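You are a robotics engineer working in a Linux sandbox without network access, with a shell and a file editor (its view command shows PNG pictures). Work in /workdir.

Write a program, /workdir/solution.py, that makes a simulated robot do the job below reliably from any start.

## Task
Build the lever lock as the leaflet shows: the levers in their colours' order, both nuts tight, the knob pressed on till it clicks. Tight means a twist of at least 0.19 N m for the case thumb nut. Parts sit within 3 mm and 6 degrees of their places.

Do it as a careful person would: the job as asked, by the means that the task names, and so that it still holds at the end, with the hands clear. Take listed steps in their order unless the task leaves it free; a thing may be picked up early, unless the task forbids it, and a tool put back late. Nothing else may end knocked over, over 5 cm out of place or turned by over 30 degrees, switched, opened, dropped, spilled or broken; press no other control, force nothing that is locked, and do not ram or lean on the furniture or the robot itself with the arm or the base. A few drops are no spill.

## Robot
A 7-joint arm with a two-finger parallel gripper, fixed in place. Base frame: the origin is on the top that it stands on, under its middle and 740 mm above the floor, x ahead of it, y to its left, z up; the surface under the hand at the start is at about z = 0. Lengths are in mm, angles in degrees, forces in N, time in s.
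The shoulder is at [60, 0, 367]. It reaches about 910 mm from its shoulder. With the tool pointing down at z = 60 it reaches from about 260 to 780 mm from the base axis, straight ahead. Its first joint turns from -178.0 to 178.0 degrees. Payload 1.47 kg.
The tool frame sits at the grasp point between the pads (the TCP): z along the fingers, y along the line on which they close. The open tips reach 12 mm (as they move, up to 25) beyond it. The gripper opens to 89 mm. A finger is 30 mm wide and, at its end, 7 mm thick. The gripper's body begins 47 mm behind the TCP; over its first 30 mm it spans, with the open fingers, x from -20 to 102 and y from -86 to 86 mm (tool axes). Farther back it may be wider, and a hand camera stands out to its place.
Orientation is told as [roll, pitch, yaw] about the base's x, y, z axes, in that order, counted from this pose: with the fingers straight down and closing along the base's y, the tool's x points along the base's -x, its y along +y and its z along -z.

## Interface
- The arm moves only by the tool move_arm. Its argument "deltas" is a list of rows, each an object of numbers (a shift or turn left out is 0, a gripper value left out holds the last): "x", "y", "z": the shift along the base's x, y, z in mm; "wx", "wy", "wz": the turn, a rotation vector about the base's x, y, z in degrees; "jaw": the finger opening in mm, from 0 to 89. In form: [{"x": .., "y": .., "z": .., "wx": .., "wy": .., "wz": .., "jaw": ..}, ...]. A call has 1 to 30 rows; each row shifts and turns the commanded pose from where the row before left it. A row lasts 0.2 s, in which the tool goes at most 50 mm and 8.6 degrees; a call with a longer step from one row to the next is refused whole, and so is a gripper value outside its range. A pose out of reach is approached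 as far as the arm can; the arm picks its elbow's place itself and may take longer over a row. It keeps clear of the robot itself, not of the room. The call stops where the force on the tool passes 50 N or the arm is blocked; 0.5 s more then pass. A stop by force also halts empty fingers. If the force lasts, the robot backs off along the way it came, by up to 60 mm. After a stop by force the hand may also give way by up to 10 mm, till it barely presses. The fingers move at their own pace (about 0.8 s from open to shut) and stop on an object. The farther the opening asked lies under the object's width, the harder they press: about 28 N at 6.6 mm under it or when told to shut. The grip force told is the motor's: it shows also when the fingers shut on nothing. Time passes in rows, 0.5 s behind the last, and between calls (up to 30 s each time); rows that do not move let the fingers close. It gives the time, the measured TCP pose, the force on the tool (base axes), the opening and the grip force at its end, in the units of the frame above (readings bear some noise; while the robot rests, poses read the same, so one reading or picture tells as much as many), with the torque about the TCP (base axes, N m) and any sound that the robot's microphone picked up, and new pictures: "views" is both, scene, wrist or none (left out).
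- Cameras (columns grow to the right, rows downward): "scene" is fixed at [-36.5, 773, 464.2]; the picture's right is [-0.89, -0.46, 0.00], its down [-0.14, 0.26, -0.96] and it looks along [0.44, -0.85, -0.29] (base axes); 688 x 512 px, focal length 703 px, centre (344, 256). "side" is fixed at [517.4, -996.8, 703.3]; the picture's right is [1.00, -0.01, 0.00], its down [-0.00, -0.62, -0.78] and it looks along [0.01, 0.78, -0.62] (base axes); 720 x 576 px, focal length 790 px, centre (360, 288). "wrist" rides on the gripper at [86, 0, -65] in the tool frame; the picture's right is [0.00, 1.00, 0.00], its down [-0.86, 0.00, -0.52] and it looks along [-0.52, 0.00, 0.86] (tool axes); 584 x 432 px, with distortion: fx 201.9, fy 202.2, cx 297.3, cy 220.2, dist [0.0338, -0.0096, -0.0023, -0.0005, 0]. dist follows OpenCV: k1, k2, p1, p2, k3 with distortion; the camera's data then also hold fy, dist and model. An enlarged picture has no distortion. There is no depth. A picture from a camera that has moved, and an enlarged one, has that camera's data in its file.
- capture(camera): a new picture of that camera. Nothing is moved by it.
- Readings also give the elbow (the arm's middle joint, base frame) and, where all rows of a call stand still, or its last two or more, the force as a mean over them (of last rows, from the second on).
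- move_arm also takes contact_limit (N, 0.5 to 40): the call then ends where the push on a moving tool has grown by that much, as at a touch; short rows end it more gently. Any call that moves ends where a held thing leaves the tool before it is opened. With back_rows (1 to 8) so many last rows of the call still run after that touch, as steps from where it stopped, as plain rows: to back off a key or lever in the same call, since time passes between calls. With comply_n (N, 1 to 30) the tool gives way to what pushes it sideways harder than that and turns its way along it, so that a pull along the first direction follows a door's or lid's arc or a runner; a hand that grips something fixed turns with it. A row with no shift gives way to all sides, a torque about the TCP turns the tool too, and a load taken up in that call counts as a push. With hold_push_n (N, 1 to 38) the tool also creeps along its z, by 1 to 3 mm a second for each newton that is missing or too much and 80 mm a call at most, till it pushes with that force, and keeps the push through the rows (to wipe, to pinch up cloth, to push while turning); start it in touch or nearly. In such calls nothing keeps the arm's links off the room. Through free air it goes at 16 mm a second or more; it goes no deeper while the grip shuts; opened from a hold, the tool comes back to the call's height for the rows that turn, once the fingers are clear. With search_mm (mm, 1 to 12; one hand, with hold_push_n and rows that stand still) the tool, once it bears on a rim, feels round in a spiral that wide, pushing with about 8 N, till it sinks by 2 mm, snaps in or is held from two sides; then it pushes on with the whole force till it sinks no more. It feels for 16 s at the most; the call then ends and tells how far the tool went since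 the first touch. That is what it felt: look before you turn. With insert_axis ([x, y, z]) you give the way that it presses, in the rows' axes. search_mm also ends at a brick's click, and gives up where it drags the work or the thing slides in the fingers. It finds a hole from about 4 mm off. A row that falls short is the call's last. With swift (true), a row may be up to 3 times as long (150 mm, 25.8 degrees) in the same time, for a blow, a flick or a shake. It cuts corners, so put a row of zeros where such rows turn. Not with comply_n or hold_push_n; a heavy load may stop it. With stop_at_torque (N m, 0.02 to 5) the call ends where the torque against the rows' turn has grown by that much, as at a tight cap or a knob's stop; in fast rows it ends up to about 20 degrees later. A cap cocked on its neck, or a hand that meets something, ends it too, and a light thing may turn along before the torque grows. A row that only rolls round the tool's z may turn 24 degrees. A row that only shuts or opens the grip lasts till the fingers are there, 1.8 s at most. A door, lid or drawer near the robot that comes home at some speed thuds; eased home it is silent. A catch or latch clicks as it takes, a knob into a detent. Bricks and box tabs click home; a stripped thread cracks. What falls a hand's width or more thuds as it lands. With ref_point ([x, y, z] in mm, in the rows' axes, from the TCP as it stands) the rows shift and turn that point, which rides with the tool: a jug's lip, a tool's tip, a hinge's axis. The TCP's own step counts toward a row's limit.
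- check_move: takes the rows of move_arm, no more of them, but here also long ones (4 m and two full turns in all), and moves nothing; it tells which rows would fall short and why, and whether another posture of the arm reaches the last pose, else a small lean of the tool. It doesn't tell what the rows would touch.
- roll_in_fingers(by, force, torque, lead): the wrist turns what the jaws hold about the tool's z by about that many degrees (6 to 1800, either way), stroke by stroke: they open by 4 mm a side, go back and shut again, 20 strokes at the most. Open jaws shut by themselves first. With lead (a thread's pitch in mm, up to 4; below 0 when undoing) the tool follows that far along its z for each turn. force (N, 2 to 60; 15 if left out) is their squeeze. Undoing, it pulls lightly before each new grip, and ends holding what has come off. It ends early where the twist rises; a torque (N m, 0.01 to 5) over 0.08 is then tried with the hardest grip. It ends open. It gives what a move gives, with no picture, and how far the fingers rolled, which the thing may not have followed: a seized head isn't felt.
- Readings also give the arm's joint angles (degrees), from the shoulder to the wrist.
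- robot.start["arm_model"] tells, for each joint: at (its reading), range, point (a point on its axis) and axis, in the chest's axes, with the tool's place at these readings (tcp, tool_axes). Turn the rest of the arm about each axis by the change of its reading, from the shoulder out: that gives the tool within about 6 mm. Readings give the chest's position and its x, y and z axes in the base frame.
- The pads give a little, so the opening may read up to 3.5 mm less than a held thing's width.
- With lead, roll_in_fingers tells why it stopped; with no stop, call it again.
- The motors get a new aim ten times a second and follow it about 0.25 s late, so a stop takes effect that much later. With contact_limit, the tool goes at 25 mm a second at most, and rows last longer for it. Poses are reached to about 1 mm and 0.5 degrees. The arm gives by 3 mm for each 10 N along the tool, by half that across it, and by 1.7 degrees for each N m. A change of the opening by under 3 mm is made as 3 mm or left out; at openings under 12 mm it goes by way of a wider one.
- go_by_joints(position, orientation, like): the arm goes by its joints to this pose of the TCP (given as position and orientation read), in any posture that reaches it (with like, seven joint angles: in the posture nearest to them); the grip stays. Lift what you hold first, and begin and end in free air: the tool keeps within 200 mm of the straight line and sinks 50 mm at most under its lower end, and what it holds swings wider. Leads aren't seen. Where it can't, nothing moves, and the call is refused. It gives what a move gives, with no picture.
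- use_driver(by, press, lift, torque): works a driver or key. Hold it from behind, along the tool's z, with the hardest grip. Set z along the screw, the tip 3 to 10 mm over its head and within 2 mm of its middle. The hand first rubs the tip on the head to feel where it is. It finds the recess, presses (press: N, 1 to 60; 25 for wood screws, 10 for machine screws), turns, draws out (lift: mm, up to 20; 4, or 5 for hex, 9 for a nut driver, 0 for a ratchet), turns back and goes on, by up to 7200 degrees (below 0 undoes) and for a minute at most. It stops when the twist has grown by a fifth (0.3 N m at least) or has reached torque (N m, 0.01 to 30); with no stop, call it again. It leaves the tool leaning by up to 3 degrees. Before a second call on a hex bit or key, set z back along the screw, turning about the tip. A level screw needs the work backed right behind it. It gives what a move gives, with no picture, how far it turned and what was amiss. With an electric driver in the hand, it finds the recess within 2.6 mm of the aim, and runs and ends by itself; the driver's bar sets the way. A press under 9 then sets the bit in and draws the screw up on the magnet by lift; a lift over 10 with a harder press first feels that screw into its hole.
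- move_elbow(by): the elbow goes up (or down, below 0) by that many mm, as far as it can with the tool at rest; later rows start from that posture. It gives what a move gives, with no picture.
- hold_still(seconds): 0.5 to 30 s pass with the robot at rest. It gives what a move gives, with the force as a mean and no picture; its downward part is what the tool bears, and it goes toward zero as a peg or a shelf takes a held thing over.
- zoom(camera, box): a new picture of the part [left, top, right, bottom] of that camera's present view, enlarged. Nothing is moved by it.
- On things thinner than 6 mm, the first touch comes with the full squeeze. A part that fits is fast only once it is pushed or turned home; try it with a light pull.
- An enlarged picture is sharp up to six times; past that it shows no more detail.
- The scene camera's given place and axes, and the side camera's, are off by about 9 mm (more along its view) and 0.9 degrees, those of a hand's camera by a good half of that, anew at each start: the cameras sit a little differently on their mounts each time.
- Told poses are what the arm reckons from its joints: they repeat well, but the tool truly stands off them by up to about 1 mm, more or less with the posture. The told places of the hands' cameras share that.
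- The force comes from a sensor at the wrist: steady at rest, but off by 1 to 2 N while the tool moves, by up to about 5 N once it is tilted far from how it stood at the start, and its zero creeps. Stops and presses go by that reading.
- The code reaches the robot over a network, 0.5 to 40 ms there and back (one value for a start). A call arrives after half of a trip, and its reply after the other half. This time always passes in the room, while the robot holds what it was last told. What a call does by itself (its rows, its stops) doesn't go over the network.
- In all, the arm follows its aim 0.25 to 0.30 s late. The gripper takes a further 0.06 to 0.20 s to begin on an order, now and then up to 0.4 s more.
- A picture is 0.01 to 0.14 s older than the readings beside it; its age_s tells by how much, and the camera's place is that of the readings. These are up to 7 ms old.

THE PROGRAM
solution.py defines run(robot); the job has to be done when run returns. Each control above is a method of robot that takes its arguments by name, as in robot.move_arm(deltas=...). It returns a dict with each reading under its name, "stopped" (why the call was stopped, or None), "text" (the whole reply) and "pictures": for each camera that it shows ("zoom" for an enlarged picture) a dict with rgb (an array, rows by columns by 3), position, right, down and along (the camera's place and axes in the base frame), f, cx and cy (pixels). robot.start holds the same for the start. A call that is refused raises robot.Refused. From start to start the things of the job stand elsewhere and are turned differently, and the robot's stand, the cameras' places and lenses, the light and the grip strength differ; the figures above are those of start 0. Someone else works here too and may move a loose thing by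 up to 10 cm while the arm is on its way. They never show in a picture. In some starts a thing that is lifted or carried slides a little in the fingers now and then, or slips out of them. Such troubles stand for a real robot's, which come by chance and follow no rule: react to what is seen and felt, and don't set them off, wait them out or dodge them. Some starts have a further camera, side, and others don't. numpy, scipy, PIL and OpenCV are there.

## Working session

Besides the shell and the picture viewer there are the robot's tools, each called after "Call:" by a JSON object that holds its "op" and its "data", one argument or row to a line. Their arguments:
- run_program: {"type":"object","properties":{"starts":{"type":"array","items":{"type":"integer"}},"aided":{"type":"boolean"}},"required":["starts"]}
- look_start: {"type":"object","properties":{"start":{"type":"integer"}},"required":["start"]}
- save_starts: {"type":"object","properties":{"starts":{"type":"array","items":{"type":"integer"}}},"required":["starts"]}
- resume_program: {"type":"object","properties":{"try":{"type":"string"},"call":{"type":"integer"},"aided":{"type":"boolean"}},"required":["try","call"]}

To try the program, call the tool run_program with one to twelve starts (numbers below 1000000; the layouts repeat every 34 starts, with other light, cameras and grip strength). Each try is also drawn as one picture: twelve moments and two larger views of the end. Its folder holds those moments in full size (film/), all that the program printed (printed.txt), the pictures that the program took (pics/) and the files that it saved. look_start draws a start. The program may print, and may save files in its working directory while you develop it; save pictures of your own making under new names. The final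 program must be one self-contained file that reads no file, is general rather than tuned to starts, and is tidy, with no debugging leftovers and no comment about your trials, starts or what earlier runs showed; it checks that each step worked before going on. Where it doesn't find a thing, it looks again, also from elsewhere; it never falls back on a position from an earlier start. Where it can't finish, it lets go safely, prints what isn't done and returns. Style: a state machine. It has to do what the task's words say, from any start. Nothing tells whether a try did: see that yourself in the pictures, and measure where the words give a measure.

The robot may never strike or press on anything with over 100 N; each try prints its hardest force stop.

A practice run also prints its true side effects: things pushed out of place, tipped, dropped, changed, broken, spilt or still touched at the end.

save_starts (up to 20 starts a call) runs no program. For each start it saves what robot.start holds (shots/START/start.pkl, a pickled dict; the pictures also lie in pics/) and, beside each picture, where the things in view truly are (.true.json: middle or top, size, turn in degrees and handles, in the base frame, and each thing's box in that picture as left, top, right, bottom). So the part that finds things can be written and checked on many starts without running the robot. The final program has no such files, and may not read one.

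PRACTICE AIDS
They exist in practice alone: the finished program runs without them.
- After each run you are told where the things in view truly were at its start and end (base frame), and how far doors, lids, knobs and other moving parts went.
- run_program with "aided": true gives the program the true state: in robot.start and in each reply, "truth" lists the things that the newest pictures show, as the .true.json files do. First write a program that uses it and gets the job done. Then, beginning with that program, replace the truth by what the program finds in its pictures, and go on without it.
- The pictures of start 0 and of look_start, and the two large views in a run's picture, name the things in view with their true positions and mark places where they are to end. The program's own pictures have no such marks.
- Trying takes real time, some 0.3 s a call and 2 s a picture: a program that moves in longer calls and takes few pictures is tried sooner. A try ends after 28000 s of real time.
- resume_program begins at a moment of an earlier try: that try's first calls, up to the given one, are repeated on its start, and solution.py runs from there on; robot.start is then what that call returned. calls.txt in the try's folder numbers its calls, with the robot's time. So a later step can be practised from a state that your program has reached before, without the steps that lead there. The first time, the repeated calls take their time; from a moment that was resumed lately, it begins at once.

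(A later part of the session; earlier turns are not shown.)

```bash
cd /workdir; cp src/h_plan.py /tmp/h_plan_sidelean.py; cp /tmp/src_066/h_plan.py src/; python3 dev/build.py; md5sum solution.py /tmp/final_066.py; cat src/j_job.py
```

```text
2490 lines
d7e09abbb65a6e7a1c137acf0853cfe8  solution.py
d7e09abbb65a6e7a1c137acf0853cfe8  /tmp/final_066.py


# ------------------------------------------------------------------------------------------------ the job

TRIES = 12                  # how often one part may be begun
LOOKS = ((0, 0, 0), (0, 45, 18), (0, 135, 0), (0, 90, -16), (170, 90, 0), (0, -45, 18), (0, -135, 0), (0, -90, 18),
         (-170, -90, 0), (0, 0, -16))       # at the case: how far along it the camera aims, its roll and its lean
SURVEY = ((-180, 10), (-160, -200), (0, -210), (0, 10), (160, 20), (160, -200), (320, -190), (380, -80), (300, 20))
WORK_PLACE = (((-320, -340), (450, 165)), ((-420, -420), (520, 175)))     # searched at first, and later on
NUT_WIDTH = NUT.handles[0].width
SNUG, TIGHT = 0.09, 0.19    # twists in N m: of a nut that has come down on the cover, and of a tight one
PUSHES = (8, 14, 20, 26, 32, 38, 38)    # in N, on the knob
SAG = 0.58                  # how far the arm gives upward for each N of a push down
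SWINGS = 12000              # the moment about the pads, in g mm, from which a part may swing down on its way
STROKES = 26                # the half turns that a nut may take
SEARCH = [radius * np.array([np.cos(2.4 * n), np.sin(2.4 * n)]) for n, radius in enumerate(0.32 * np.arange(22) ** 0.5)]
BLIND = range(8, 13)        # the tries at a seat that go by the planned hold, in case the looks mislead
FAILURES = 20               # how many steps may fail in all
BAD_DATA = (ValueError, IndexError, cv2.error)      # what a fit or a plan raises when it has nothing to go on


class Job(Worker):
    """The state machine: each state does one step, checks it and returns the next state."""

    def __init__(self, robot):
        super().__init__(robot)
        self.plan = self.planner = None
        self.surveys = self.tries = self.failures = self.strokes = 0
        self.snug = False       # whether the nut in work has come down on the cover
        self.idle_twist = 0.0   # what the wrist reads with the fingers free

    def start(self):
        """Draws the hand in, away from whatever may stand around, and turns it to the middle of its range."""
        arm = self.arm
        at = polar(arm.aim)
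        at[3] += 360 * round((arm.reading["joint angles"][6] - at[3]) / 360)
        inside = np.r_[np.clip(at[0], -70, 10), 370, 300, at[3], 0, 0]
        way = np.vstack([np.linspace(at, inside, 4), np.linspace(inside, inside * (1, 1, 1, 0, 0, 0), 5)])
        arm.move(*(from_polar(*at) for at in way))
        arm.raise_elbow()
        return self.find_case

    def find_case(self):
        arm = self.arm
        for azimuth in (-10, -40, 20):
            way = np.linspace(polar(arm.aim), (azimuth, 360, 300, 0, 0, -25), 4)
            arm.move(*(from_polar(*at) for at in way), jaw=WIDE_OPEN, rest=2)
            spots = apply(shift(SHOULDER[0]) @ turn(z=azimuth), lattice((350, 560), (-280, 0, 280), (0,)))
            views = [arm.zoom(spot, 130) for spot in spots]
            relief = Relief([views], (250, -450), (750, 450), np.eye(4))
            for pose, in relief.search(CASE, UP, (MAT_TOP,), 3):
                fit = refine(Body(CASE, pose), views, spread=(5, 5, 10, 1, 1, 4), reach=5, slack=0.4)
                if fit.score > 0.3 and fit.seen > 300:
                    self.kit = arm.chain.kit = fit.pose
                    return self.calibrate
        raise Failure("the lock case was not found")

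    def calibrate(self):
        """Looks at the case from many sides to learn where it stands and how the camera sits on the hand.

        As long as the views disagree, a second round of looks replaces them one by one.
        """
        eyes, cases, misses = [], [], [np.inf]
        for number, (along, roll, lean) in enumerate(2 * LOOKS):
            if number >= len(LOOKS) and max(misses) < 0.45:
                break
            point = apply(self.kit, (10 + along, 0, 45))
            if self.face(point, (210,), lambda at, sight: abs(at[3] - roll) + 2 * abs(at[5] + lean)) is None:
                continue
            view = self.arm.zoom(apply(self.kit, lattice((-70, 100), (-55, 55), (50,))), 2)
            fit = max((refine(Body(CASE, self.kit), [view], spread=(6, 6, 6, 1, 1, 1), reach=reach, most=2000)
                       for reach in (2, 5, 12)), key=lambda fit: fit.score)
            if fit.score > 0.3:
                eyes.append(view.pose @ inverse(self.arm.mount))
                cases.append(eyes[-1] @ inverse(view.pose) @ fit.pose)
                self.arm.mount, self.kit, misses = calibrated(eyes[-len(LOOKS):], cases[-len(LOOKS):])
        if len(eyes) < 4 or np.median(misses) > 1:
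            self.kit, self.arm.mount = None, np.eye(4)
            raise Failure("the views of the case do not agree")
        return self.survey

    def survey(self):
        """Looks over the whole work place, each time from other spots, and finds all the loose parts."""
        again = min(self.surveys, 1)
        aside = apply(turn(z=140 * self.surveys), (45 * again, 0, 0))
        stations = self.overviews([(apply(self.kit, aside + (x, y, 0)), 0) for x, y in SURVEY], 100)
        loose = [part for part in self.parts if not part.done and (part is not self.part or part.pose is None)]
        self.surveys += 1
        self.identify(loose, stations, WORK_PLACE[again], again)
        return self.next_part

    def seek(self):
        """Looks for the part around the place where it was lost; it may lie there in any way."""
        point = np.r_[self.part.lost_at[:2], 20]
        stations = self.overviews([(point, apply(spin @ turn(z=50 * self.tries), 70 * EX)) for spin in spins(120)], 55)
        place = undo(self.kit, point)[:2]
        for rigour in (1, 2):
            if self.part.pose is None:
                self.identify([self.part], stations, (place - 110, place + 110), rigour)
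        return self.survey if self.part.pose is None else self.next_part

    def identify(self, parts, stations, area, rigour):
        """Takes the best sightings that do not get in each other's way; looks closer at the doubtful ones."""
        def merit(sighting):
            body = Body(sighting[0].shape, sighting[1].pose)
            alike = sum(other.shape is body.shape and norm(other.middle - body.middle) < 8 for other in self.mirages)
            return sighting[1].score * 0.85 ** alike

        doubts = Counter()
        fixed = self.bodies()[:2] + [part.body for part in self.parts if part not in parts and part.pose is not None]
        sightings = sorted(sight_parts(parts, stations, fixed, self.kit, area, rigour), key=merit, reverse=True)
        for part in parts:
            part.lose()
        for kind, fit in sightings:
            part = next((part for part in parts if part.kind is kind and part.pose is None), None)
            if part is None or any(Body(kind.shape, fit.pose).overlap(other) > 0.06 for other in self.bodies()):
                continue
            if merit((kind, fit)) >= SURE:
                part.pose = fit.pose
            elif doubts[kind] < 4:
                doubts[kind] += 1
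                part.pose = fit.pose
                part.pose, _ = self.examine(part, self.credible)
        sort_levers([part for part in parts if part.kind is LEVER], stations)

    @property
    def credible(self):
        """The score from which a close look is believed; it sinks as the search goes on."""
        return LIKELY - 0.015 * max(self.tries - 2, 0)

    def next_part(self):
        part = next((part for part in self.parts if not part.done), None)
        if part is None:
            return self.finish
        if part is not self.part:
            self.part, self.tries, self.wary = part, 0, False
        self.tries += 1
        if self.tries > TRIES or self.failures >= FAILURES:
            return self.finish
        return self.inspect if part.pose is not None else self.survey if part.lost_at is None else self.seek

    def inspect(self):
        """Looks closely at the part in work."""
        part = self.part
        pose, views = self.examine(part, self.credible)
        seen = part
        if pose is not None and part.kind is LEVER:
            seen, pose = self.read_lever(pose, views)
        if pose is None or seen.done:
            part.lose()
            return self.seek
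        part.pose, seen.pose = seen.pose, pose      # two levers that were mistaken for each other change places
        if seen is not part:
            return self.next_part
        if part.near_seat(self.kit):
            self.follow_case()
            part.pose = pose
        if part.sits(self.kit, lenient=self.tries > 3):
            return self.seated
        if part.fast and part.kind is KNOB:
            return self.straighten
        if part.fast:
            raise Failure(f"the {part.name} is fast but does not sit as it should")
        return self.prepare

    def prepare(self):
        self.planner = Planner(self.arm.chain, self.kit, self.bodies(self.part), self.part)
        return self.choose_grip

    def read_lever(self, pose, views):
        """Tells which lever has been seen, and its pose; the outline is the same both ways up, but not the print."""
        printed, misses = face_up(pose, views), paint_misses(pose, views)
        lever = min(self.parts, key=lambda part: misses.get(part.name, np.inf)) if printed else self.part
        return lever, pose if printed == (pose[2, 2] > 0) else pose @ LEVER_OVER

    def choose_grip(self):
        part, depth = self.part, sunk(self.part.body, self.kit)
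        self.plan = self.planner.plan()
        if self.plan is None and depth > 0.3:       # it was seen lower than it can lie
            part.pose = raised(part.pose, depth)
            return self.prepare
        if self.plan is None or len(part.refused) > 15:
            part.refused = ()
            raise Failure(f"no grip was found for the {part.name}")
        if self.plan.seating and part.kind is NUT:
            spin = polar(self.plan.target @ self.plan.grip)[3] - polar(self.on_nut())[3]
            self.plan = self.plan._replace(target=self.plan.target @ turn(z=spin))
        return self.approach

    def approach(self):
        """Goes over the part and looks whether it still lies as it did."""
        arm, part, plan = self.arm, self.part, self.plan
        grip, end = part.pose @ plan.grip, plan.target @ plan.grip
        terrain, laden = self.overall(part), self.outline(plan.width, inverse(plan.grip))
        hover = over(withdrawn(grip, 25), self.overall(), mitten_points(round(plan.opening)))
        onward = [withdrawn(grip, 25), grip, *route(grip, over(end, terrain, laden), terrain, laden), end]
        if not self.travel(hover, onward, plan.opening):
            part.refused += (grip,)
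            return self.choose_grip
        view = arm.zoom(part.body.hull, 6)
        fit = refine(part.body, [view], self.bodies(part), (0.7, 0.7, 0.3, 0.3, 0.3, 1.5), reach=2)
        if fit.seen < 25:       # something else hides it from here
            return self.pick
        if fit.score < 0.7 * LIKELY:
            part.refused += (grip,)
            return self.next_part
        part.pose = fit.pose
        return self.pick

    def pick(self):
        """Shuts the fingers on the part; where they would have little of it, they go down till they touch."""
        arm, part, plan = self.arm, self.part, self.plan
        grip = part.pose @ plan.grip
        x, _, z = undo(plan.grip, part.kind.shape.skin).T
        bite = np.minimum(PAD - np.abs(x), tip_reach(plan.width) - z).max()
        flat = bite < 5 and (part.kind.drop > 2.5 or not plan.seating)
        if self.grope(withdrawn(grip, 25), 4, 5) and not self.grope(grip @ shift(z=2.7 * flat), 3, 2.5) and not flat:
            arm.move(withdrawn(arm.aim, 0.7))
        if norm(grip[:3, 3] - arm.tool[:3, 3]) > 2.5 + 1.2 * flat:
            part.refused += (grip,)
            raise Failure(f"the fingers met something on their way to the {part.name}")
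        arm.grip(0)
        if not -plan.give < arm.opening - plan.width < 2:
            raise Failure(f"the fingers did not close on the {part.name}")
        self.held, self.held_width = inverse(arm.tool) @ part.pose, arm.opening
        return self.lift

    def lift(self):
        """Lifts the part clear of what is around it; from under the stand's edge it is drawn out first."""
        way, hull = [self.arm.aim], self.part.body.hull
        if STAND.gaps(lift(hull[:, :2], STAND_TOP))[0] < 4:
            way += [raised(way[0], 6), shift(STAND_FRONT + 6 - hull[:, 0].min(), 0, 6) @ way[0]]
        rise = self.planner.around.lifts(way[-1:], self.outline())[0, -3]
        if not all(self.grope(pose, 25, 5) for pose in way[1:] + [raised(way[-1], np.clip(rise, 0, 60) + 12)]):
            self.held = None
            raise Failure(f"the {self.part.name} is stuck")
        self.check_hold()
        kind = self.part.kind
        self.wary |= kind.mass * norm(apply(self.held, kind.shape.balance)[::2] - (0, 15)) > SWINGS
        return self.carry

    def bring(self):
        """Takes the part over the place where it is to go, if the arm can."""
        goal = self.plan.target @ inverse(self.held)
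        return self.travel(over(goal, self.overall(), self.outline()), [goal])

    def carry(self):
        if not self.bring():
            raise Failure(f"the {self.part.name} cannot be brought to its place")
        return self.insert if self.plan.seating else self.set_down

    def set_down(self):
        self.check_hold()
        target = self.plan.target @ inverse(self.held)
        if self.grope(raised(target, 8), 4, 5):
            self.grope(raised(target, -2))
        return self.release

    def insert(self):
        """Lowers the part into its seat; where it is held up, tries again a little aside."""
        arm, part, seat = self.arm, self.part, inverse(self.kit) @ self.plan.target
        self.see_hold()
        self.follow_case()
        target = self.kit @ seat
        terrain = Terrain(self.kit, self.bodies(part), target[:3, 3])
        hand, offsets = hand_points(round(self.plan.width + RELEASE_SPARE)), list(SEARCH)
        hold, arm.clicked = self.held, False    # each look starts from this hold, so that its errors do not add up
        for number in range(len(SEARCH)):
            goal, aside = target @ inverse(self.held), offsets.pop(0)
            entry = max(terrain.lifts([goal], self.outline())[0, -4], 0) + 9
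            if arm.aim[2, 3] < goal[2, 3] + entry:
                self.grope(raised(arm.aim, goal[2, 3] + entry - arm.aim[2, 3]), 15, 4)
            self.grope(raised(goal, entry), 4, 5)
            self.held = hold
            self.see_hold()
            if norm(apply(self.held - hold, part.kind.shape.hull)).max() > 2:
                hold = self.held
            falls = terrain.lifts([target @ inverse(self.held)], hand)[0, :3] + 0.8
            slid = norm(step_between(self.held, inverse(self.plan.grip), part.kind.shape.middle)) > 5
            if slid and falls[0] > part.kind.drop + 2:
                raise Failure(f"the {part.name} has slid too far in the fingers")
            if number in BLIND and not slid:
                self.held, aside = inverse(self.plan.grip), SEARCH[BLIND.index(number)]
            fall = np.clip(falls[falls < part.kind.drop + 2].max(initial=falls[0]), -1, part.kind.drop)
            goal = self.kit_near(target[:3, 3]) @ shift(*aside) @ seat @ inverse(self.held)
            arm.settle(raised(goal, entry))
            free = arm.force
            self.grope(raised(goal, fall), 2.5)
            if arm.tool[2, 3] - goal[2, 3] < max(fall, 0) + 1.8 + part.kind.proud:
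                return self.start_thread if part.kind is NUT else self.release
            nudge = ((arm.force - free) @ self.kit[:3, :3])[:2]
            if norm(nudge) > 0.5 and norm(aside) < 1.6:
                offsets.insert(0, aside + 0.55 * unit(nudge))
        raise Failure(f"the {part.name} does not go into its seat")

    def see_hold(self):
        if not self.check_hold():
            raise Failure(f"the {self.part.name} cannot be made out in the fingers")

    def release(self):
        arm, part = self.arm, self.part
        part.pose, self.held = arm.tool @ self.held, None
        self.let_go(self.plan.width)
        if self.plan.seating:
            return self.verify
        part.pose, part.releases = at_rest(part.body), (*part.releases, part.pose[2, :3])
        return self.next_part

    def open_fingers(self, width, spare):
        """Opens the fingers beyond a part's width, as far as there is room."""
        arm = self.arm
        terrain = Terrain(self.kit, self.bodies(self.part), arm.tool[:3, 3], 150)
        openings = [min(round(width + more), WIDE_OPEN) for more in np.linspace(spare, RELEASE_SPARE, 6)]
        roomy = [opening for opening in openings if terrain.room([arm.tool], hand_points(opening), -1.5)[0] >= 1]
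        arm.grip(max((roomy + openings[-1:])[0], 12))

    def let_go(self, width):
        self.open_fingers(width, 12)
        self.grope(withdrawn(self.arm.aim, 25), 8, 5)
        self.arm.move(raised(self.arm.aim, 25), rest=2)

    def verify(self):
        """Looks whether the part sits in its seat."""
        part = self.part
        seated = Body(part.kind.shape, part.kind.nearest(self.kit @ part.seat, part.pose))
        fit = fit_in_seat(seated, [self.arm.zoom(seated.hull, 10)], self.bodies(part))
        part.pose = fit.pose
        return self.seated if fit.score > LIKELY and part.sits(self.kit) else self.next_part

    def seated(self):
        part = self.part
        if part.kind.proud and not part.fast:
            return self.reach_nut if part.kind is NUT else self.press
        part.done = True
        return self.next_part

    def on_nut(self, turned=0.0, height=0.0):
        """The tool's pose at a nut's stud, so far into a half turn whose ends are clear of the cover's boss."""
        azimuth, radius, seat = polar(self.kit @ self.part.seat @ DOWN)[:3]
        roll = np.clip((azimuth - heading(self.kit[:3, 0])) % 180 - 180, -150, -30)
        return from_polar(azimuth, radius, seat + 4.5 + tip_reach(NUT_WIDTH) + height, roll + turned)

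    def start_thread(self):
        """Gives the nut half a turn about its own axis under a light push, so that the thread takes."""
        arm, axis = self.arm, (self.arm.tool @ self.held)[:3, 3]
        arm.move(*(nudged(arm.aim, np.r_[np.zeros(5), -angle], axis) for angle in span(30, 180, 30)), hold_push_n=3)
        arm.aim = arm.tool
        self.part.pose, self.held, self.strokes, self.snug = arm.tool @ self.held, None, 0, False
        return self.regrip

    def reach_nut(self):
        if not self.travel(self.on_nut(0, 30), [self.on_nut(), self.on_nut(90), self.on_nut(180)], NUT_WIDTH + 7):
            raise Failure(f"the {self.part.name} is out of reach")
        self.strokes, self.snug = 0, False
        return self.regrip

    def regrip(self):
        """Opens the fingers, turns them back above the cover's boss and takes the nut anew."""
        arm = self.arm
        self.strokes += 1
        if self.strokes > STROKES:
            raise Failure(f"the {self.part.name} does not get tight")
        self.open_fingers(NUT_WIDTH, 7)
        turned = wrapped(polar(arm.aim)[3] - polar(self.on_nut(90))[3]) + 90
        arm.move(self.on_nut(turned, 10), rest=0)
        arm.roll(-turned, jaw=NUT_WIDTH + 7)
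        if not self.grope(self.on_nut(), 4, 5):
            raise Failure(f"the fingers met something on their way to the {self.part.name}")
        self.idle_twist = arm.twist
        arm.grip(0)
        if not -4 < arm.opening - NUT_WIDTH < 1.5:
            raise Failure(f"the fingers did not close on the {self.part.name}")
        return self.tighten if self.snug else self.screw

    def screw(self):
        """Runs the nut down by half a turn, or till it is snug."""
        self.snug = not self.arm.roll(180, stop_at_torque=SNUG)
        return self.regrip

    def tighten(self):
        """Turns the nut as hard as the grip allows, then feels in small steps whether that is tight."""
        arm, twists = self.arm, []
        arm.roll(35, swing=4, rest=0)
        for _ in range(25):
            arm.roll(2, rest=0)
            twists.append(arm.twist - self.idle_twist)
            if twists[-1] > TIGHT + max(0.08 - 0.004 * len(twists), 0.02):
                self.part.fast = True
                self.let_go(NUT_WIDTH)
                return self.verify
        self.snug = max(twists) > SNUG
        return self.regrip

    def press(self):
        """Presses on the knob with the shut fingers, harder and harder, till it clicks.

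        Under load the arm also bends to the side. That is made up for as the push grows and as it is taken off.
        """
        arm, knob = self.arm, self.part
        top = rigid(place=apply(knob.pose, 2 * knob.kind.shape.middle)) @ DOWN
        azimuth, radius, height = polar(top)[:3]
        touch = from_polar(azimuth, radius, height + tip_reach(0), np.clip(polar(arm.aim)[3], -90, 90))
        if not self.travel(raised(touch, 20), [touch], 0):
            raise Failure("the knob is out of reach")
        if self.grope(raised(touch, -4)):
            raise Failure("the fingers did not meet the knob")
        bend = lead = np.zeros(2)       # how far the arm bends for each N, and how far it has been sent against that
        for push in PUSHES:
            arm.move(shift(*-push * bend - lead) @ arm.aim, stride=0.5, rest=6, hold_push_n=push)
            lead = -push * bend
            bend = ((arm.tool - touch)[:2, 3] - lead) / push
            if arm.clicked:
                break
        unloaded = shift(*push * bend, push * SAG) @ arm.aim
        arm.move(unloaded, raised(unloaded, 35), stride=3, rest=2)
        arm.aim = arm.tool
        knob.fast = arm.clicked
        return self.verify if knob.fast else self.next_part

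    def straighten(self):
        """Rights a knob that leans: the fingers shut on its head along the lean, from around its proper axis."""
        arm, knob, head = self.arm, self.part, KNOB.handles[0]
        seat = self.kit @ knob.seat
        azimuth, radius, height = polar(seat @ DOWN)[:3]
        roll = (azimuth - heading(knob.body.middle - seat[:3, 3])) % 180 - 90
        grip = from_polar(azimuth, radius, height + head.up[0] - 4 + tip_reach(head.width), roll)
        if not self.travel(raised(grip, 35), [grip], head.width + 20):
            raise Failure("the knob is out of reach")
        if not self.grope(grip, 4, 5):
            raise Failure("the fingers met something on their way to the knob")
        arm.grip(0)
        self.let_go(head.width)
        return self.verify

    def recover(self):
        """Frees the hand after a step that failed, and has a new look around."""
        arm, part = self.arm, self.part
        if self.kit is None:
            return self.start
        if self.holding():
            return self.park
        if arm.reading["gripper_force"] > 5 and (self.held is None or arm.opening > 1.5):
            self.open_fingers(arm.opening, 8)
        if self.held is not None:
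            part.pose, self.held = arm.tool @ self.held, None
            return self.trace_fall
        self.rise()
        return self.survey

    def trace_fall(self):
        """A part that has been dropped may have fallen into its seat; else it is sought."""
        part = self.part
        self.rise()
        if not part.near_seat(self.kit):
            part.lose()
            return self.seek
        part.pose = part.kind.nearest(self.kit @ part.seat, part.pose)
        return self.next_part

    def park(self):
        """Takes a part that will not go where it should to a free spot, to grip it anew."""
        self.rise()
        for target in self.planner.parkings(self.arm.tool @ self.held, inverse(self.held)):
            self.plan = self.plan._replace(target=target, seating=False)
            if self.bring():
                return self.set_down
        self.put_down()
        return self.trace_fall

    def put_down(self):
        """Lowers what the fingers hold till it touches, and lets it go."""
        arm, part = self.arm, self.part
        arm.move(raised(arm.aim, -150), stride=4, contact_limit=3)
        part.pose, self.held = arm.tool @ self.held, None
        self.let_go(self.held_width)

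    def finish(self):
        """Puts down what the fingers still hold, right where they are, and takes the hand clear."""
        arm = self.arm
        if self.holding():
            self.put_down()
        arm.move(raised(arm.aim, np.clip(260 - arm.aim[2, 3], 0, 100)))
        return self.report

    def report(self):
        missing = [part.name for part in self.parts if not part.done]
        print("Not done: " + ", ".join(missing) if missing else "The lock is built.")

    def after(self, failure):
        """The state that follows on a failure."""
        print(f"Trouble: {failure}")
        self.failures += 1
        beyond = self.failures - FAILURES
        return self.recover if beyond <= 0 else self.finish if beyond == 1 else self.report


def run(robot):
    job = Job(robot)
    state = job.start
    while state:
        try:
            state = state()
        except (Failure, robot.Refused, *BAD_DATA) as failure:
            state = job.after(failure)
```

```bash
cd /workdir; cat src/h_plan.py
```

```text
# ------------------------------------------------------------------------------------------ planning holds

Grips = namedtuple("Grips", "poses costs width give")   # tool poses in a part's frame that share one orientation
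Plan = namedtuple("Plan", "cost grip width give opening target seating")    # give: how much narrower it may turn out
STEEPEST = 68                       # the most that the tool may lean
HANDY = 540                         # the distance from the shoulder at which it can lean every way
REGRIP = 2.5                        # the cost of putting a part down and taking it anew
UPS = np.unique(np.round([(turn(z=a) @ turn(y=b))[:3, 2] for a, b in lattice(span(0, 360, 7.5), span(0, 180, 7.5))], 6),
                axis=0)             # the ways up that are tried for putting a part down


@lru_cache(1)
def grips_of(kind):
    """All the ways to hold a part, each with a cost that grows as the hold gets less sure."""
    families = []
    for handle in kind.handles:
        face = lattice(span(*handle.across, 1.5), span(*handle.up, 1))
        balance = undo(handle.frames[0], kind.shape.balance)[::2]
        places = lattice(span(handle.across[0] - 12, handle.across[1] + 12, 3),
                         handle.depths or np.arange(handle.up[1] - 2.3, handle.up[0] - 24, -2.0))
        for tilt in range(-180, 180, 10):
            axes = turn(y=-tilt) @ DOWN
            side, along = axes[:3:2, 0], axes[:3:2, 2]
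            tips = places + (0, PAD * abs(along[0]))
            deep, off = (tips[:, None] - face) @ along, (face - tips[:, None]) @ side
            patch = (deep > 0.6 * handle.margin) & (deep < 28) & (np.abs(off) < PAD - handle.margin)
            share = patch / np.maximum(patch.sum(1, keepdims=True), 1)
            middle = share @ face
            spread = np.sum(share * norm(face - middle[:, None]), 1)
            costs = ((2 + kind.mass * norm(middle - balance) / 700) / (spread + 2) + np.abs(np.sum(share * off, 1)) / 25
                     + 4 / np.clip((deep * patch).max(1), 1, 14))
            kept = np.flatnonzero(patch.any(1))
            kept = kept[np.argsort(costs[kept])]
            poses = np.tile(axes, (len(kept), 1, 1))
            poses[:, :3:2, 3] = tips[kept] - along * tip_reach(handle.width)
            families += [Grips(frame @ poses @ hand, costs[kept], handle.width, 4)
                         for frame in handle.frames for hand in spins(180) if len(kept)]
    return families


def pinch(shape, grip):
    """What the pads meet of a part as they close: the place of its middle, its width and the hold's cost."""
    x, y, z = undo(grip, shape.skin).T
    inside = np.minimum(PAD - np.abs(x), -z)        # how far inside the pads' outline each point lies
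    if (inside > 3).sum() < 20:
        return 0.0, 0.0, np.inf
    low, high = y[inside > 0].min(), y[inside > 0].max()
    slant = max(y[inside > 3].min() - low, high - y[inside > 3].max()) / 3
    left, right = (np.c_[x, z][(inside > 0) & (np.abs(y - side) < 0.7)] for side in (low, high))
    skew = KDTree(left).query(right)[0].min() / (high - low + 0.1)
    lever = norm((left.mean(0) + right.mean(0)) / 2 - undo(grip, shape.balance)[::2])
    cost = 1 + 5 * slant + 4 * skew + lever / 12 + 4 / min(inside.max(), 12)
    return (low + high) / 2, high - low, cost if max(slant, skew) < 0.6 and 3 < high - low < 70 else np.inf


def pinches(part, terrain):
    """Ways to take a part as it lies by whatever of it the pads meet; it may turn as they close."""
    shape, families = part.kind.shape, []
    flattest = min(part.pose[:3, :3].T, key=lambda axis: abs(axis[2]))
    for yaw, tilt, aside in lattice(range(0, 360, 15), range(-45, 46, 15), range(-18, 19, 6)):
        tips = shift(*apply(part.pose, shape.balance)) @ turn(z=heading(flattest) + yaw) @ shift(aside, 0, -10)
        tips = tips @ turn(y=tilt) @ DOWN
        for settled in (False, True):
            middle, width, cost = pinch(shape, inverse(part.pose) @ tips)
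            tool = tips @ shift(0, middle, -tip_reach(min(width, 70)))
            if not settled:
                tips = shift(z=max(terrain.lifts([tool], jaw_points(round(min(width, 70))))[0, 3] + 0.8, 0)) @ tips
        if np.isfinite(cost):
            families.append(Grips((inverse(part.pose) @ tool)[None], np.array([cost]), width, width - 2))
    return families


def fits_between_fingers(shape, grips, width):
    """For each grip, whether nothing of the part but its handle is in the hand's way."""
    skin = shape.skin[::max(1, len(shape.skin) // 900)]
    local = np.abs((skin - grips[:, None, :3, 3]) @ grips[:, :3, :3] + (0, 0, 99))
    x, y, behind = local[..., 0], local[..., 1], tip_reach(width) + 99 - local[..., 2]
    finger = (x < PAD + 1) & (y > width / 2 + 0.6) & (y < width / 2 + 20) & (behind > -0.5)
    return ~(finger | ((behind > 50) & (x < 60))).any(1)


def slips_off(shape, pose, grip, width):
    """Whether the opened fingers can be drawn off a part without catching on it."""
    tools = [withdrawn(pose @ grip, distance) for distance in (15, 30, 45, 60)]
    return fits_between_fingers(shape, inverse(pose) @ tools, width + RELEASE_SPARE).all()


def sampled(shape, family, count):
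    """Some of a family's grips, from the best to the worst."""
    kept = np.arange(0, len(family.poses), max(len(family.poses) // count, 1))
    kept = kept[fits_between_fingers(shape, family.poses[kept], family.width)]
    return family._replace(poses=family.poses[kept], costs=family.costs[kept])


def cheapest(options, count):
    return sorted((option for option in options if option[0] < 99), key=lambda option: option[0])[:count]


def best_of(*plans):
    return min(filter(None, plans), key=lambda plan: plan.cost, default=None)


def lean_cost(lean):
    return np.where(lean < STEEPEST, lean / 90 + (lean / 50) ** 2, np.inf)


@lru_cache(1)
def falls_of(shape):
    """For each way up in which a part may be let go: its foot's level, the way up it comes to lie in, the risk."""
    feet, apart = (shape.hull @ UPS.T).min(0), np.degrees(np.arccos(np.clip(UPS @ UPS.T, -1, 1)))
    heights = UPS @ shape.balance - feet
    rests = np.where(apart < 11, heights + 0.012 * apart, np.inf).argmin(1)
    for _ in range(6):
        rests = rests[rests]
    margins = np.where(apart[np.ix_(rests, rests)] > 35, apart, 180).min(1)
    risks = angle_between(UPS, UPS[rests]) / 15 + (heights - heights[rests]) / 6 + (15 / margins) ** 2
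    return feet, rests, np.where(margins > 10, risks, np.inf)


def table_costs(shape, family):
    """What it costs to hold a part by each of these grips while it is on the table in each way up."""
    axes = family.poses[0][:3, :3]
    lowest = family.poses[:, :3, 3] @ UPS.T + (hand_hull(round(family.width + 6)) @ axes.T @ UPS.T).min(0)
    costs = lean_cost(angle_between(UPS, -axes[:, 2]) + 3) + 5 * np.abs(UPS @ axes[:, 1])
    return np.where(lowest > falls_of(shape)[0] + 0.4, np.float16(costs), np.inf)


def drop_costs(terrain, tools, opening, drop):
    """What it costs to let go at each tool pose, for want of room or height."""
    lifts = np.maximum(terrain.lifts(tools, hand_points(round(opening))) + 0.4, 0)[:, 1:]
    return np.where(lifts <= drop, 0.5 / ROOMS[2:] + lifts / max(drop, 4), np.inf).min(1)


class Planner:
    """Finds a grip that serves both where a part lies and where it is to go."""

    def __init__(self, chain, kit, others, part):
        self.chain, self.kit, self.others, self.part, self.shape = chain, kit, others, part, part.kind.shape
        self.around, self.at_seat = (Terrain(kit, others, at) for at in (part.body.middle, (kit @ part.seat)[:3, 3]))
        self.families, self.picks = self.rated(grips_of(part.kind)), {}

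    def strain(self, poses):
        """How awkward each tool pose is for the arm; without end where it is out of reach."""
        poses = np.reshape(poses, (-1, 4, 4))
        if not len(poses):
            return np.zeros(0)
        joints, reached = self.chain.solve(poses)
        cost = 0.4 * (joints[:, 6] / 150) ** 4 + np.maximum(15 - joints[:, 5], 0) / 8 + 0.3 * (joints[:, 3] < 42)
        return np.where(reached, cost + lean_cost(angle_between(poses[:, :3, 2], -EZ)), np.inf)

    def rated(self, families):
        """The families of grips that the arm can take where the part lies, each with its strain."""
        fresh = [family for family in families if (self.part.pose @ family.poses[0])[2, 2] < -0.3]
        costs = self.strain([self.part.pose @ family.poses[0] for family in fresh])
        return [(cost, family) for cost, family in zip(costs, fresh) if np.isfinite(cost)]

    def pickable(self, family):
        """The grips of a family for which there is room where the part lies, and the openings for them."""
        if id(family.poses) not in self.picks:
            hand = hand_points(round(family.width + PICK_SPARE))
            kept = np.flatnonzero(self.around.room(self.part.pose @ family.poses, hand[::9]) >= 0)
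            kept = kept[fits_between_fingers(self.shape, family.poses[kept], family.width)]
            kept = np.r_[kept[:110], kept[110::max(len(kept) // 110, 1)]]
            room = self.around.room(self.part.pose @ family.poses[kept], hand)
            kept, room = kept[room >= 0.5], room[room >= 0.5]
            self.picks[id(family.poses)] = (
                family._replace(poses=family.poses[kept], costs=family.costs[kept] + 0.8 / room),
                family.width + PICK_SPARE + np.minimum(room, 6))
        return self.picks[id(family.poses)]

    def choose(self, options, terrain, seating):
        """The best plan among options of (cost so far, family of grips, the part's pose at the end)."""
        best, (spare, drop) = None, (RELEASE_SPARE, self.part.kind.drop) if seating else (6, 1)
        for cost, family, target in sorted(options, key=lambda option: option[0] + option[1].costs[0]):
            if not cost + family.costs[0] < (best.cost - 0.15 if best else 99):
                break
            grips, openings = self.pickable(family)
            totals = cost + grips.costs + drop_costs(terrain, target @ grips.poses, family.width + spare, drop)
            for index in np.argsort(totals)[:3]:
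                total, grip = totals[index], grips.poses[index]
                if total < (best.cost if best else 99) and self.serves(grip, family.width, target):
                    best = Plan(total, grip, family.width, family.give, openings[index], target, seating)
        return best

    def serves(self, grip, width, target):
        """Whether a grip has not failed before, and can be taken and left again at both ends."""
        ends = np.array([self.part.pose, target])
        return (not any(np.allclose((ends[0] @ grip)[:3, :3], pose[:3, :3], atol=0.1) for pose in self.part.refused)
                and all(slips_off(self.shape, end, grip, width) for end in ends)
                and np.isfinite(self.strain(ends @ grip)).all())

    def seatings(self, families):
        """For each family, the part's poses in its seat to which the arm can bring it, with their costs."""
        kind, seat = self.part.kind, self.kit @ self.part.seat
        options = [(number, 0.3 * (other > 0 and not kind.proud), seat @ twin)
                   for number, family in enumerate(families) for other, twin in enumerate(kind.twins)
                   if (twin @ family.poses[0])[2, 2] < (-0.999 if kind is NUT else -0.37)]
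        strains = self.strain([target @ families[number].poses[0] for number, _, target in options])
        found = [[] for _ in families]
        for (number, cost, target), strain in zip(options, strains):
            found[number].append((cost + 1.5 * strain, target))
        return [cheapest(options, 4) for options in found]

    def to_seat(self):
        seatings = self.seatings([family for _, family in self.families])
        return self.choose([(cost + more, family, target) for (cost, family), options in zip(self.families, seatings)
                            for more, target in options], self.at_seat, True)

    @cached_property
    def falls(self):
        """The ways up that the part comes to lie in, and the costs of letting it go; what was tried costs more."""
        _, rests, risks = falls_of(self.shape)
        return rests, risks + REGRIP + sum(2.0 * (angle_between(UPS, up) < 14) for up in self.part.releases)

    @cached_property
    def prospects(self):
        """For each family and each way up: its best grip to begin with, and the cost all the way to the seat."""
        kind, (rests, risks), every = self.part.kind, self.falls, grips_of(self.part.kind)
        families = [sampled(self.shape, family, max(6000 // len(every), 12)) for family in every]
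        families = [family for family in families if len(family.poses)]
        seated = [np.min([cost + drop_costs(self.at_seat, target @ grips, width + RELEASE_SPARE, kind.drop)
                          for cost, target in options[:2]] + [np.full(len(grips), 40)], 0)
                  for (grips, _, width, _), options in zip(families, self.seatings(families))]
        tables = [table_costs(self.shape, family) for family in families]
        firsts, totals = np.zeros((len(families), len(UPS)), np.int16), np.full((len(families), len(UPS)), 40.0)
        for _ in range(4):
            onward = risks + totals.min(0)[rests]
            for number, (family, table, direct) in enumerate(zip(families, tables, seated)):
                costs = table.T + family.costs + np.minimum(direct, (table + onward).min(1))
                firsts[number], totals[number] = costs.argmin(1), np.minimum(costs.min(1), 50)
        return families, firsts, totals

    def outlook(self, targets, terrain):
        """What it costs to go on after the part has been let go in each of these poses, all the same way up."""
        families, firsts, totals = self.prospects
        number = (UPS @ targets[0][2, :3]).argmax()
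        rest = self.falls[0][number]
        best = np.argsort(totals[:, rest])[:20]
        grips = np.array([families[family].poses[firsts[family, rest]] for family in best])
        rested = targets @ nudged(np.eye(4), np.r_[0, 0, 0, rotation_vector(aligning(UPS[rest], UPS[number]))],
                                  self.shape.middle)
        rested[:, 2, 3] += Body(self.shape, targets[0]).foot - Body(self.shape, rested[0]).foot
        tools = np.reshape(rested[:, None] @ grips, (-1, 4, 4))
        costs = self.strain(tools) + 20 * (terrain.room(tools, hand_points(40)[::7], -3) < 2)
        return (np.minimum(costs.reshape(len(targets), -1), 20) + totals[best, rest]).min(1)

    def free_spots(self):
        """Places at a handy reach, flat and clear far enough around, with their costs and what stands there."""
        terrain = Terrain(self.kit, self.others, self.kit[:3, 3], 500, 2.0)
        uneven = cv2.morphologyEx(terrain.heights, cv2.MORPH_GRADIENT, np.ones((3, 3))) > 1
        tall = terrain.heights > MAT_TOP + 2
        spots = apply(self.kit, lattice(span(-280, 300, 10), span(-280, 110, 10), (0,)))
        flat, clear = (2 * cv2.distanceTransform(np.uint8(~mask), cv2.DIST_L2, 3)[terrain.cells(spots)]
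                       for mask in (uneven, tall))
        spots[:, 2] = terrain.heights[terrain.cells(spots)]
        off = np.abs(norm((spots - SHOULDER)[:, :2]) - HANDY)
        costs = (off / 60 + (off / 150) ** 4 + norm(spots - self.part.body.middle) / 300 + (spots[:, 2] < 5) * 0.5
                 + np.maximum(self.shape.radius + 60 - clear, 0) / 15 + 99 * (spots[:, 2] > MAT_TOP + 2)
                 + 12 * np.maximum(1 - flat / (self.shape.radius + 14), 0))
        costs -= costs.min()
        for _ in range(6):
            cost, spot = costs.min(), spots[costs.argmin()]
            costs[norm(spots - spot) < 60] = np.inf
            yield cost, spot, Terrain(self.kit, self.others, spot)

    def placings(self, up, spot, terrain):
        """The poses on a spot, with one way up, in which the part has room, and what it costs to go on from them."""
        targets = np.array([shift(*spot) @ spin @ self.shape.standing(up) for spin in spins(30)])
        costs = self.outlook(targets, terrain)
        return [(cost, target) for cost, target, room in zip(costs, targets, terrain.room(targets, self.shape.skin, -1))
                if room > 5]

    def parkings(self, pose, grip):
        """The poses in which the part may be put down as it hangs in the fingers; the best first."""
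        for _, spot, terrain in islice(self.free_spots(), 3):
            options = [(cost + self.strain(target @ grip)[0] + drop_costs(terrain, [target @ grip], 45, 20)[0], target)
                       for cost, target in self.placings(pose[2, :3], spot, terrain)]
            yield from (target for _, target in cheapest(options, 4))

    def to_table(self, families, most_turn):
        """A plan that puts the part down on a free spot, so that the rest of its way gets easier."""
        (rests, risks), turns, options = self.falls, angle_between(UPS, self.part.pose[2, :3]), []
        onward = np.where(turns <= most_turn, self.prospects[2].min(0)[rests], 99)
        risks = risks + 2 * REGRIP * ((turns[rests] < 30) & (onward > 2 * REGRIP))      # no nearer to the right way up
        for cost, family in families:
            grips = self.pickable(family)[0]
            if len(grips.poses):
                costs = cost + risks + (table_costs(self.shape, grips).T + grips.costs).min(1)
                options += [(costs[up] + onward[up], costs[up] - grips.costs.min(), family, up)
                            for up in np.argsort(costs + onward)[:4]]
        options, best = cheapest(options, 120), None
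        for extra, spot, terrain in self.free_spots() if options else ():
            if best and best.cost < options[0][0] + 0.5 * extra + 3.5:
                break
            placings = {up: self.placings(UPS[up], spot, terrain) for up in {option[3] for option in options}}
            placed = [(cost + more, family, target) for _, cost, family, up in options for more, target in placings[up]]
            strains = self.strain([target @ family.poses[0] for _, family, target in placed])
            best = best_of(best, self.choose([(cost + 0.5 * (strain + extra), *rest)
                                              for (cost, *rest), strain in zip(placed, strains)], terrain, False))
        return best

    def plan(self):
        """Straight to the seat if a good grip does for that; else by way of the table, if that is surer."""
        best = self.to_seat()
        if not best or best.cost > 5.5:
            best = best_of(best, self.to_table(self.families, 180))
        if not best or best.cost > 14:
            best = best_of(best, self.to_table(self.rated(pinches(self.part, self.around)), 20))
        return best
```

```bash
cd /workdir; cat src/i_work.py src/f_world.py
```

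```text
# ---------------------------------------------------------------------------------- moving and looking about

HEADROOM = 58       # nothing that may have been moved unseen stands higher than this


class Failure(Exception):
    """A step did not work."""


def over(pose, terrain, points):
    """A pose raised till the points are well clear of all that is below."""
    return raised(pose, max(terrain.lifts([pose], points)[0, -1] + 10, 0))


def route(start, goal, terrain, points):
    """Poses that lead up from start, round the shoulder at a safe height, and down to the goal."""
    a, b = polar(start), polar(goal)
    length = max(norm(goal[:3, 3] - start[:3, 3]), 2.4 * norm((b - a)[3:]))
    legs = int(np.clip(length / 70, 1, 8))
    steps = 1 + int(length / 12 / legs)
    way = np.linspace(a, b, legs * steps + 1)
    rise = terrain.lifts([from_polar(*at) for at in way], points)[:, -1] + 10
    safe = maximum_filter1d(np.where(rise > 0, way[:, 2] + rise, 0), 2 * steps + 1)[::steps]
    way = way[::steps]
    way[:, 2] = np.maximum(way[:, 2], np.minimum(np.maximum.accumulate(safe), np.maximum.accumulate(safe[::-1])[::-1]))
    return [from_polar(*at) for at in way] + [goal]


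class Worker:
    """Travels and looks, clear of everything that is known to stand around."""

    def __init__(self, robot):
        self.arm = Arm(robot)
        self.kit = None
        self.parts = parts_list()
        self.part = None            # the part in work
        self.held = None            # its pose in the tool's frame while the fingers hold it
        self.held_width = 0.0
        self.wary = False           # whether something may stand or hang in the way unseen
        self.mirages = []           # the bodies that a close look has not borne out

    def bodies(self, without=None):
        fixed = [] if self.kit is None else [Body(CASE, self.kit), Body(HOLDERS, self.kit)]
        return fixed + [part.body for part in self.parts if part is not without and part.pose is not None]

    def part_bodies(self):
        """The parts whose poses are known, the one in the fingers too."""
        if self.held is None:
            return self.bodies()[2:]
        return self.bodies(self.part)[2:] + [Body(self.part.kind.shape, self.arm.tool @ self.held)]

    def unseen(self):
        """The parts whose poses are unknown, as they would stand in their holders; the one in work also in its seat."""
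        return [Body(part.kind.shape, self.kit @ pose) for part in self.parts if part.pose is None
                for pose in part.kind.homes + (part is self.part) * (part.seat,)]

    def overall(self, without=None):
        bodies = self.bodies(without if self.held is None else self.part) + self.unseen()
        terrain = Terrain(self.kit, bodies, 400 * EX, 900, 2.0)
        lowest = HEADROOM - 10 + self.wary * (30 if self.held is None else 2 * self.part.kind.shape.radius + 30)
        terrain.heights[1:-1, 1:-1] = np.maximum(terrain.heights[1:-1, 1:-1], lowest)
        return terrain

    def outline(self, opening=0, held=None):
        """Points on the hand and on what it holds, in the tool's frame."""
        points, held = hand_points(round(opening or self.arm.opening)), self.held if held is None else held
        return points if held is None else np.vstack([points, apply(held, self.part.kind.shape.skin)])

    def travel(self, goal, then=(), jaw=None):
        """Goes to a pose in free air if the arm can, and can then go on through further poses."""
        arm, terrain = self.arm, self.overall()
        points = self.outline() if self.held is not None else mitten_points(round(max(arm.opening, jaw or 0)))
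        if arm.flipped and self.held is None:
            spot = from_polar(heading(apply(self.kit, (-60, -200, 0)) - SHOULDER), HANDY, 240, 0)
            arm.move(*route(raised(arm.aim, max(240 - arm.aim[2, 3], 0)), spot, terrain, points))
            arm.go_by_joints(spot)
        path = route(arm.aim, goal, terrain, points)
        if self.held is None and not arm.chain.solve(path[1:] + list(then))[1].all():
            return False
        arm.raise_elbow(0.5)
        if not arm.can_follow(path + list(then)):
            arm.raise_elbow(0.03)
            if not arm.can_follow(path + list(then)):
                return False
        if not arm.move(*path, jaw=jaw, rest=2, stride=48 if self.held is None else 30):
            self.check_grip()
            self.wary = True
            raise Failure("the arm was stopped on its way")
        return True

    def rise(self):
        """Goes straight up till the hand is clear of everything."""
        self.grope(over(self.arm.aim, self.overall(), self.outline(WIDE_OPEN)), 25, 5)

    def viewpoints(self, point, distance):
        """Tool poses that the arm can take to look at a point, and their lines of sight."""
        poses, sights = [], []
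        for roll, lean, slant in lattice(range(-135, 136, 45), (-16, 0, 18, 36), np.radians((10, 26))):
            axes = from_polar(heading(point - SHOULDER), 0, 0, roll, 0, -lean)[:3, :3]
            sights.append(axes @ (-np.sin(slant), 0, np.cos(slant)))
            poses.append(rigid(axes, point - distance * sights[-1] - axes @ CAMERA[:3, 3]))
        poses, sights = np.array(poses), np.array(sights)
        joints, good = self.arm.chain.solve(poses)
        good &= (joints[:, 5] > 12) & (self.overall().room(poses, mitten_points(WIDE_OPEN), 10) >= 10)
        return poses[good], sights[good]

    def face(self, point, distances, preference):
        """Goes to the viewpoint that the preference, a cost of its polar pose and line of sight, likes best."""
        options, roll = [], polar(self.arm.aim)[3]
        for distance in distances:
            options += [(preference(polar(pose), sight) + abs(polar(pose)[3] - roll) / 20 + distance / 4, pose, sight)
                        for pose, sight in zip(*self.viewpoints(point, distance))]
        for _, pose, sight in sorted(options, key=lambda option: option[0])[:6]:
            if self.travel(pose, jaw=WIDE_OPEN):
                return sight
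        return None

    def overview(self, point, aside, tile):
        """Four views that together show the table around a point, from above it or a little aside."""
        def preference(at, sight):
            return angle_between(sight, -EZ) + (380 - at[2]) / 3

        if self.face(point + aside, (230 + tile, 190 + tile), preference) is None:
            return []
        across, along = unit(self.arm.tool[:3, 1] * (1, 1, 0)), unit(np.cross(self.arm.tool[:3, 1], EZ))
        return [self.arm.zoom(point + 1.35 * tile * a * across + tile * b * along, 1.1 * tile)
                for a, b in lattice((-1, 1), (-1, 1))]

    def overviews(self, spots, tile):
        stations = list(filter(None, [self.overview(point, aside, tile) for point, aside in spots]))
        if not stations:
            raise Failure("the table cannot be looked at")
        self.follow_case(stations)
        return stations

    def close_ups(self, body, count, margin):
        """Close views of a body from several sides."""
        views, sights = [], []

        def preference(at, sight):
            apart = min([angle_between(sight, other) for other in sights] + [45])
            hidden = STAND.hide(body.hull, body.middle - 200 * sight).mean()
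            return max(angle_between(sight, -EZ), 25) - 2 * apart + 100 * hidden

        for _ in range(count):
            sight = self.face(body.middle, (165, 200, 250), preference)
            if sight is not None:
                sights.append(sight)
                views.append(self.arm.zoom(body.hull, margin))
        return views

    def examine(self, part, credible):
        """Looks closely at the place where a part is thought to be; tells its pose, if it is there, and the views.

        In its seat a part's edges run close to those of others, so there none of them are claimed.
        """
        kind, body, others, near_seat = part.kind, part.body, self.bodies(part), part.near_seat(self.kit)
        views = self.close_ups(body, 2, 16)
        if not views:
            return None, views
        for view in () if near_seat else views:
            view.claim([Body(BARE_MAT, self.kit), *others])
        place = undo(self.kit, body.middle)
        relief = Relief([[view] for view in views], place[:2] - 22, place[:2] + 22, self.kit)
        level = max(body.foot - self.kit[2, 3], 0)
        guesses = next(relief.search(kind.shape, kind.rests, (level,), 1, len(kind.rests)))
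        fit = best_fit(kind, [part.pose] + guesses, views, others, self.kit, 0.2)
        if fit.score > (LIKELY if near_seat else credible):
            return kind.nearest(fit.pose, part.pose), views
        if fit.score < FAINT:
            self.mirages.append(body)
        return None, views

    def grope(self, goal, limit=3.0, stride=1.5):
        """A slow move that ends at a touch; tells whether it got to the goal."""
        arrived = self.arm.move(goal, stride=stride, swing=2, contact_limit=limit)
        self.check_grip()
        return arrived

    def check_grip(self):
        """Notices a slip. If the fingers were down among other things, what they have now may be one of those."""
        arm = self.arm
        gone = "left the tool" in str(arm.reading["stopped"])
        if self.held is not None and (gone or abs(arm.opening - self.held_width) > 4 or not self.holding()):
            others = Terrain(self.kit, self.bodies(self.part), arm.tool[:3, 3], 150)
            gone |= others.room([arm.tool], jaw_points(round(self.held_width)))[0] < 0
            self.held_width, self.wary = 0 if gone else arm.opening, self.wary or not gone
            raise Failure(f"the {self.part.name} slipped")

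    def holding(self):
        return self.held is not None and min(self.arm.opening, self.held_width) > 1.5

    def check_hold(self):
        """Finds how the part sits in the fingers by now; tells whether that could be seen."""
        kind, tool = self.part.kind, self.arm.tool
        guess = Body(kind.shape, tool @ self.held)
        fit = fit_in_hand(guess, self.arm.zoom(guess.hull, 8), self.bodies(self.part), tool, kind.play)
        if fit.score > FAINT:
            self.held = inverse(tool) @ fit.pose
        else:
            self.wary = True
        return fit.score > FAINT

    def kit_near(self, point):
        """The kit's pose as it shows around a point from where the hand is now."""
        fit = fit_case(self.kit, [self.arm.zoom(point, 50)], self.part_bodies())
        return fit.pose if fit.score > FAINT else self.kit

    def follow_case(self, stations=None):
        """Looks whether the case has been pushed; the mat and what lies on it have then gone along."""
        stations = stations or [[self.arm.zoom(apply(self.kit, CASE.hull))]]
        kit = pushed_case(self.kit, stations, self.part_bodies())
        if kit is not None:
            for part in self.parts:
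                if part.pose is not None and part.body.foot > self.kit[2, 3] + MAT_TOP / 2:
                    part.pose = kit @ inverse(self.kit) @ part.pose
            self.kit = self.arm.chain.kit = kit


# --------------------------------------------------------------------------------------------- obstacles

ROOMS = np.array([-1, 0, 0.5, 1, 2, 3.5, 6, 10])     # the steps in which room to the side is told


def ground(kit, x, y, inset=0):
    """The height of the table, the mat or the leaflet at these places."""
    u, v = (row[0] * x + row[1] * y + row[3] for row in np.float32(inverse(kit)[:2]))
    mat = (u > MAT[0] + inset) & (u < MAT[1] - inset) & (v > MAT[2] + inset) & (v < MAT[3] - inset)
    leaflet = (v - LEAFLET_FOOT - 3 * inset) / np.float32(np.tan(np.radians(LEAFLET_LEAN)))
    return np.maximum(leaflet, np.float32(kit[2, 3]) + mat * np.float32(MAT_TOP))


class Terrain:
    """A height map of all that stands around a place."""

    def __init__(self, kit, bodies, centre, reach=250, cell=0.5):
        self.low, self.cell, self.size = np.float32(centre[:2]) - reach, cell, int(2 * reach / cell)
        x, y = np.ix_(*(low + (np.arange(self.size, dtype=np.float32) + 0.5) * cell for low in self.low))
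        heights = np.zeros((self.size, self.size), np.float32)
        for body in bodies:
            if norm(body.middle[:2] - centre[:2]) < 1.5 * reach + body.shape.radius:
                points = apply(body.pose, body.shape.fine_skin if cell < 1.5 else body.shape.skin)
                np.maximum.at(heights, self.cells(points), np.float32(points[:, 2]))
        heights = cv2.morphologyEx(heights, cv2.MORPH_CLOSE, np.ones((3, 3)))
        heights[(x < STAND_FRONT + 1) & (y > STAND_SIDES[0] - 3) & (y < STAND_SIDES[1] + 3)] = STAND_TOP + 1
        heights[np.hypot(x - SHOULDER[0], y) < 72] = 600
        if kit is not None:
            heights = np.maximum(heights, ground(kit, x, y))
        heights[[0, -1]] = heights[:, [0, -1]] = 0
        self.heights = heights

    @cached_property
    def widened(self):
        heights = np.int16(np.minimum(self.heights, 3000) * 10)
        discs = (cv2.getStructuringElement(cv2.MORPH_ELLIPSE, (2 * round(room / self.cell) + 1,) * 2)
                 for room in ROOMS[1:])
        maps = np.stack([cv2.dilate(heights, disc) for disc in discs], -1)
        maps[[0, -1]] = maps[:, [0, -1]] = 0
        return maps

    def cells(self, points):
        cells = np.clip(((points[..., :2] - self.low) / self.cell).astype(np.int32), 0, self.size - 1)
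        return cells[..., 0], cells[..., 1]

    def lifts(self, poses, points):
        """How far the points must rise at each pose to be clear, for each step of room to the side."""
        poses = np.float32(poses)
        placed = np.float32(points) @ poses[:, :3, :3].transpose(0, 2, 1) + poses[:, None, :3, 3]
        return (self.widened[self.cells(placed)] - np.int16(placed[..., 2:] * 10)).max(1) / 10

    def room(self, poses, points, above=0.3):
        """How much room to the side the points have at each pose; below zero where they would touch."""
        return ROOMS[(self.lifts(poses, points) <= -above).sum(1)]
```

```bash
cd /workdir; md5sum solution.py /tmp/final_066.py; ls runs | tail -32 | tr '\n' ' '; echo; for d in runs/056_start306 runs/056_start307 runs/066_start*; do echo "== $d"; sort $d/printed.txt | uniq -c; done; ls runs/066_start312; grep -rIil "tally" runs/066* runs/*.txt 2>/dev/null | head
```

```text
d7e09abbb65a6e7a1c137acf0853cfe8  solution.py
d7e09abbb65a6e7a1c137acf0853cfe8  /tmp/final_066.py
056_start300 056_start301 056_start302 056_start303 056_start304 056_start305 056_start306 056_start307 057_start301 057_start303 058_start303 059_start301 060_start301 061_start303 062_start301 063_start301 064_start301 064_start303 065_start104 065_start118 065_start176 065_start301 065_start303 065_start88 066_start308 066_start309 066_start310 066_start311 066_start312 066_start313 066_start314 066_start315 
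== runs/056_start306
      1 The lock is built.
== runs/056_start307
      1 The lock is built.
== runs/066_start308
      1 The lock is built.
      1 Trouble: the second nut slipped
== runs/066_start309
      1 The lock is built.
== runs/066_start310
      1 The lock is built.
== runs/066_start311
      1 The lock is built.
      1 Trouble: the fingers did not close on the first nut
== runs/066_start312
      1 Not done: key
     11 Trouble: no grip was found for the key
      1 Trouble: the blue lever slipped
      1 Trouble: the key slipped
      1 Trouble: the latch bolt slipped
      1 Trouble: the second nut slipped
      1 Trouble: the yellow lever has slid too far in the fingers
== runs/066_start313
      1 The lock is built.
== runs/066_start314
      1 The lock is built.
      1 Trouble: the cover slipped
      1 Trouble: the fingers did not close on the first nut
== runs/066_start315
      1 The lock is built.
calls.txt
film
film.png
pics
printed.txt
solution.py
```

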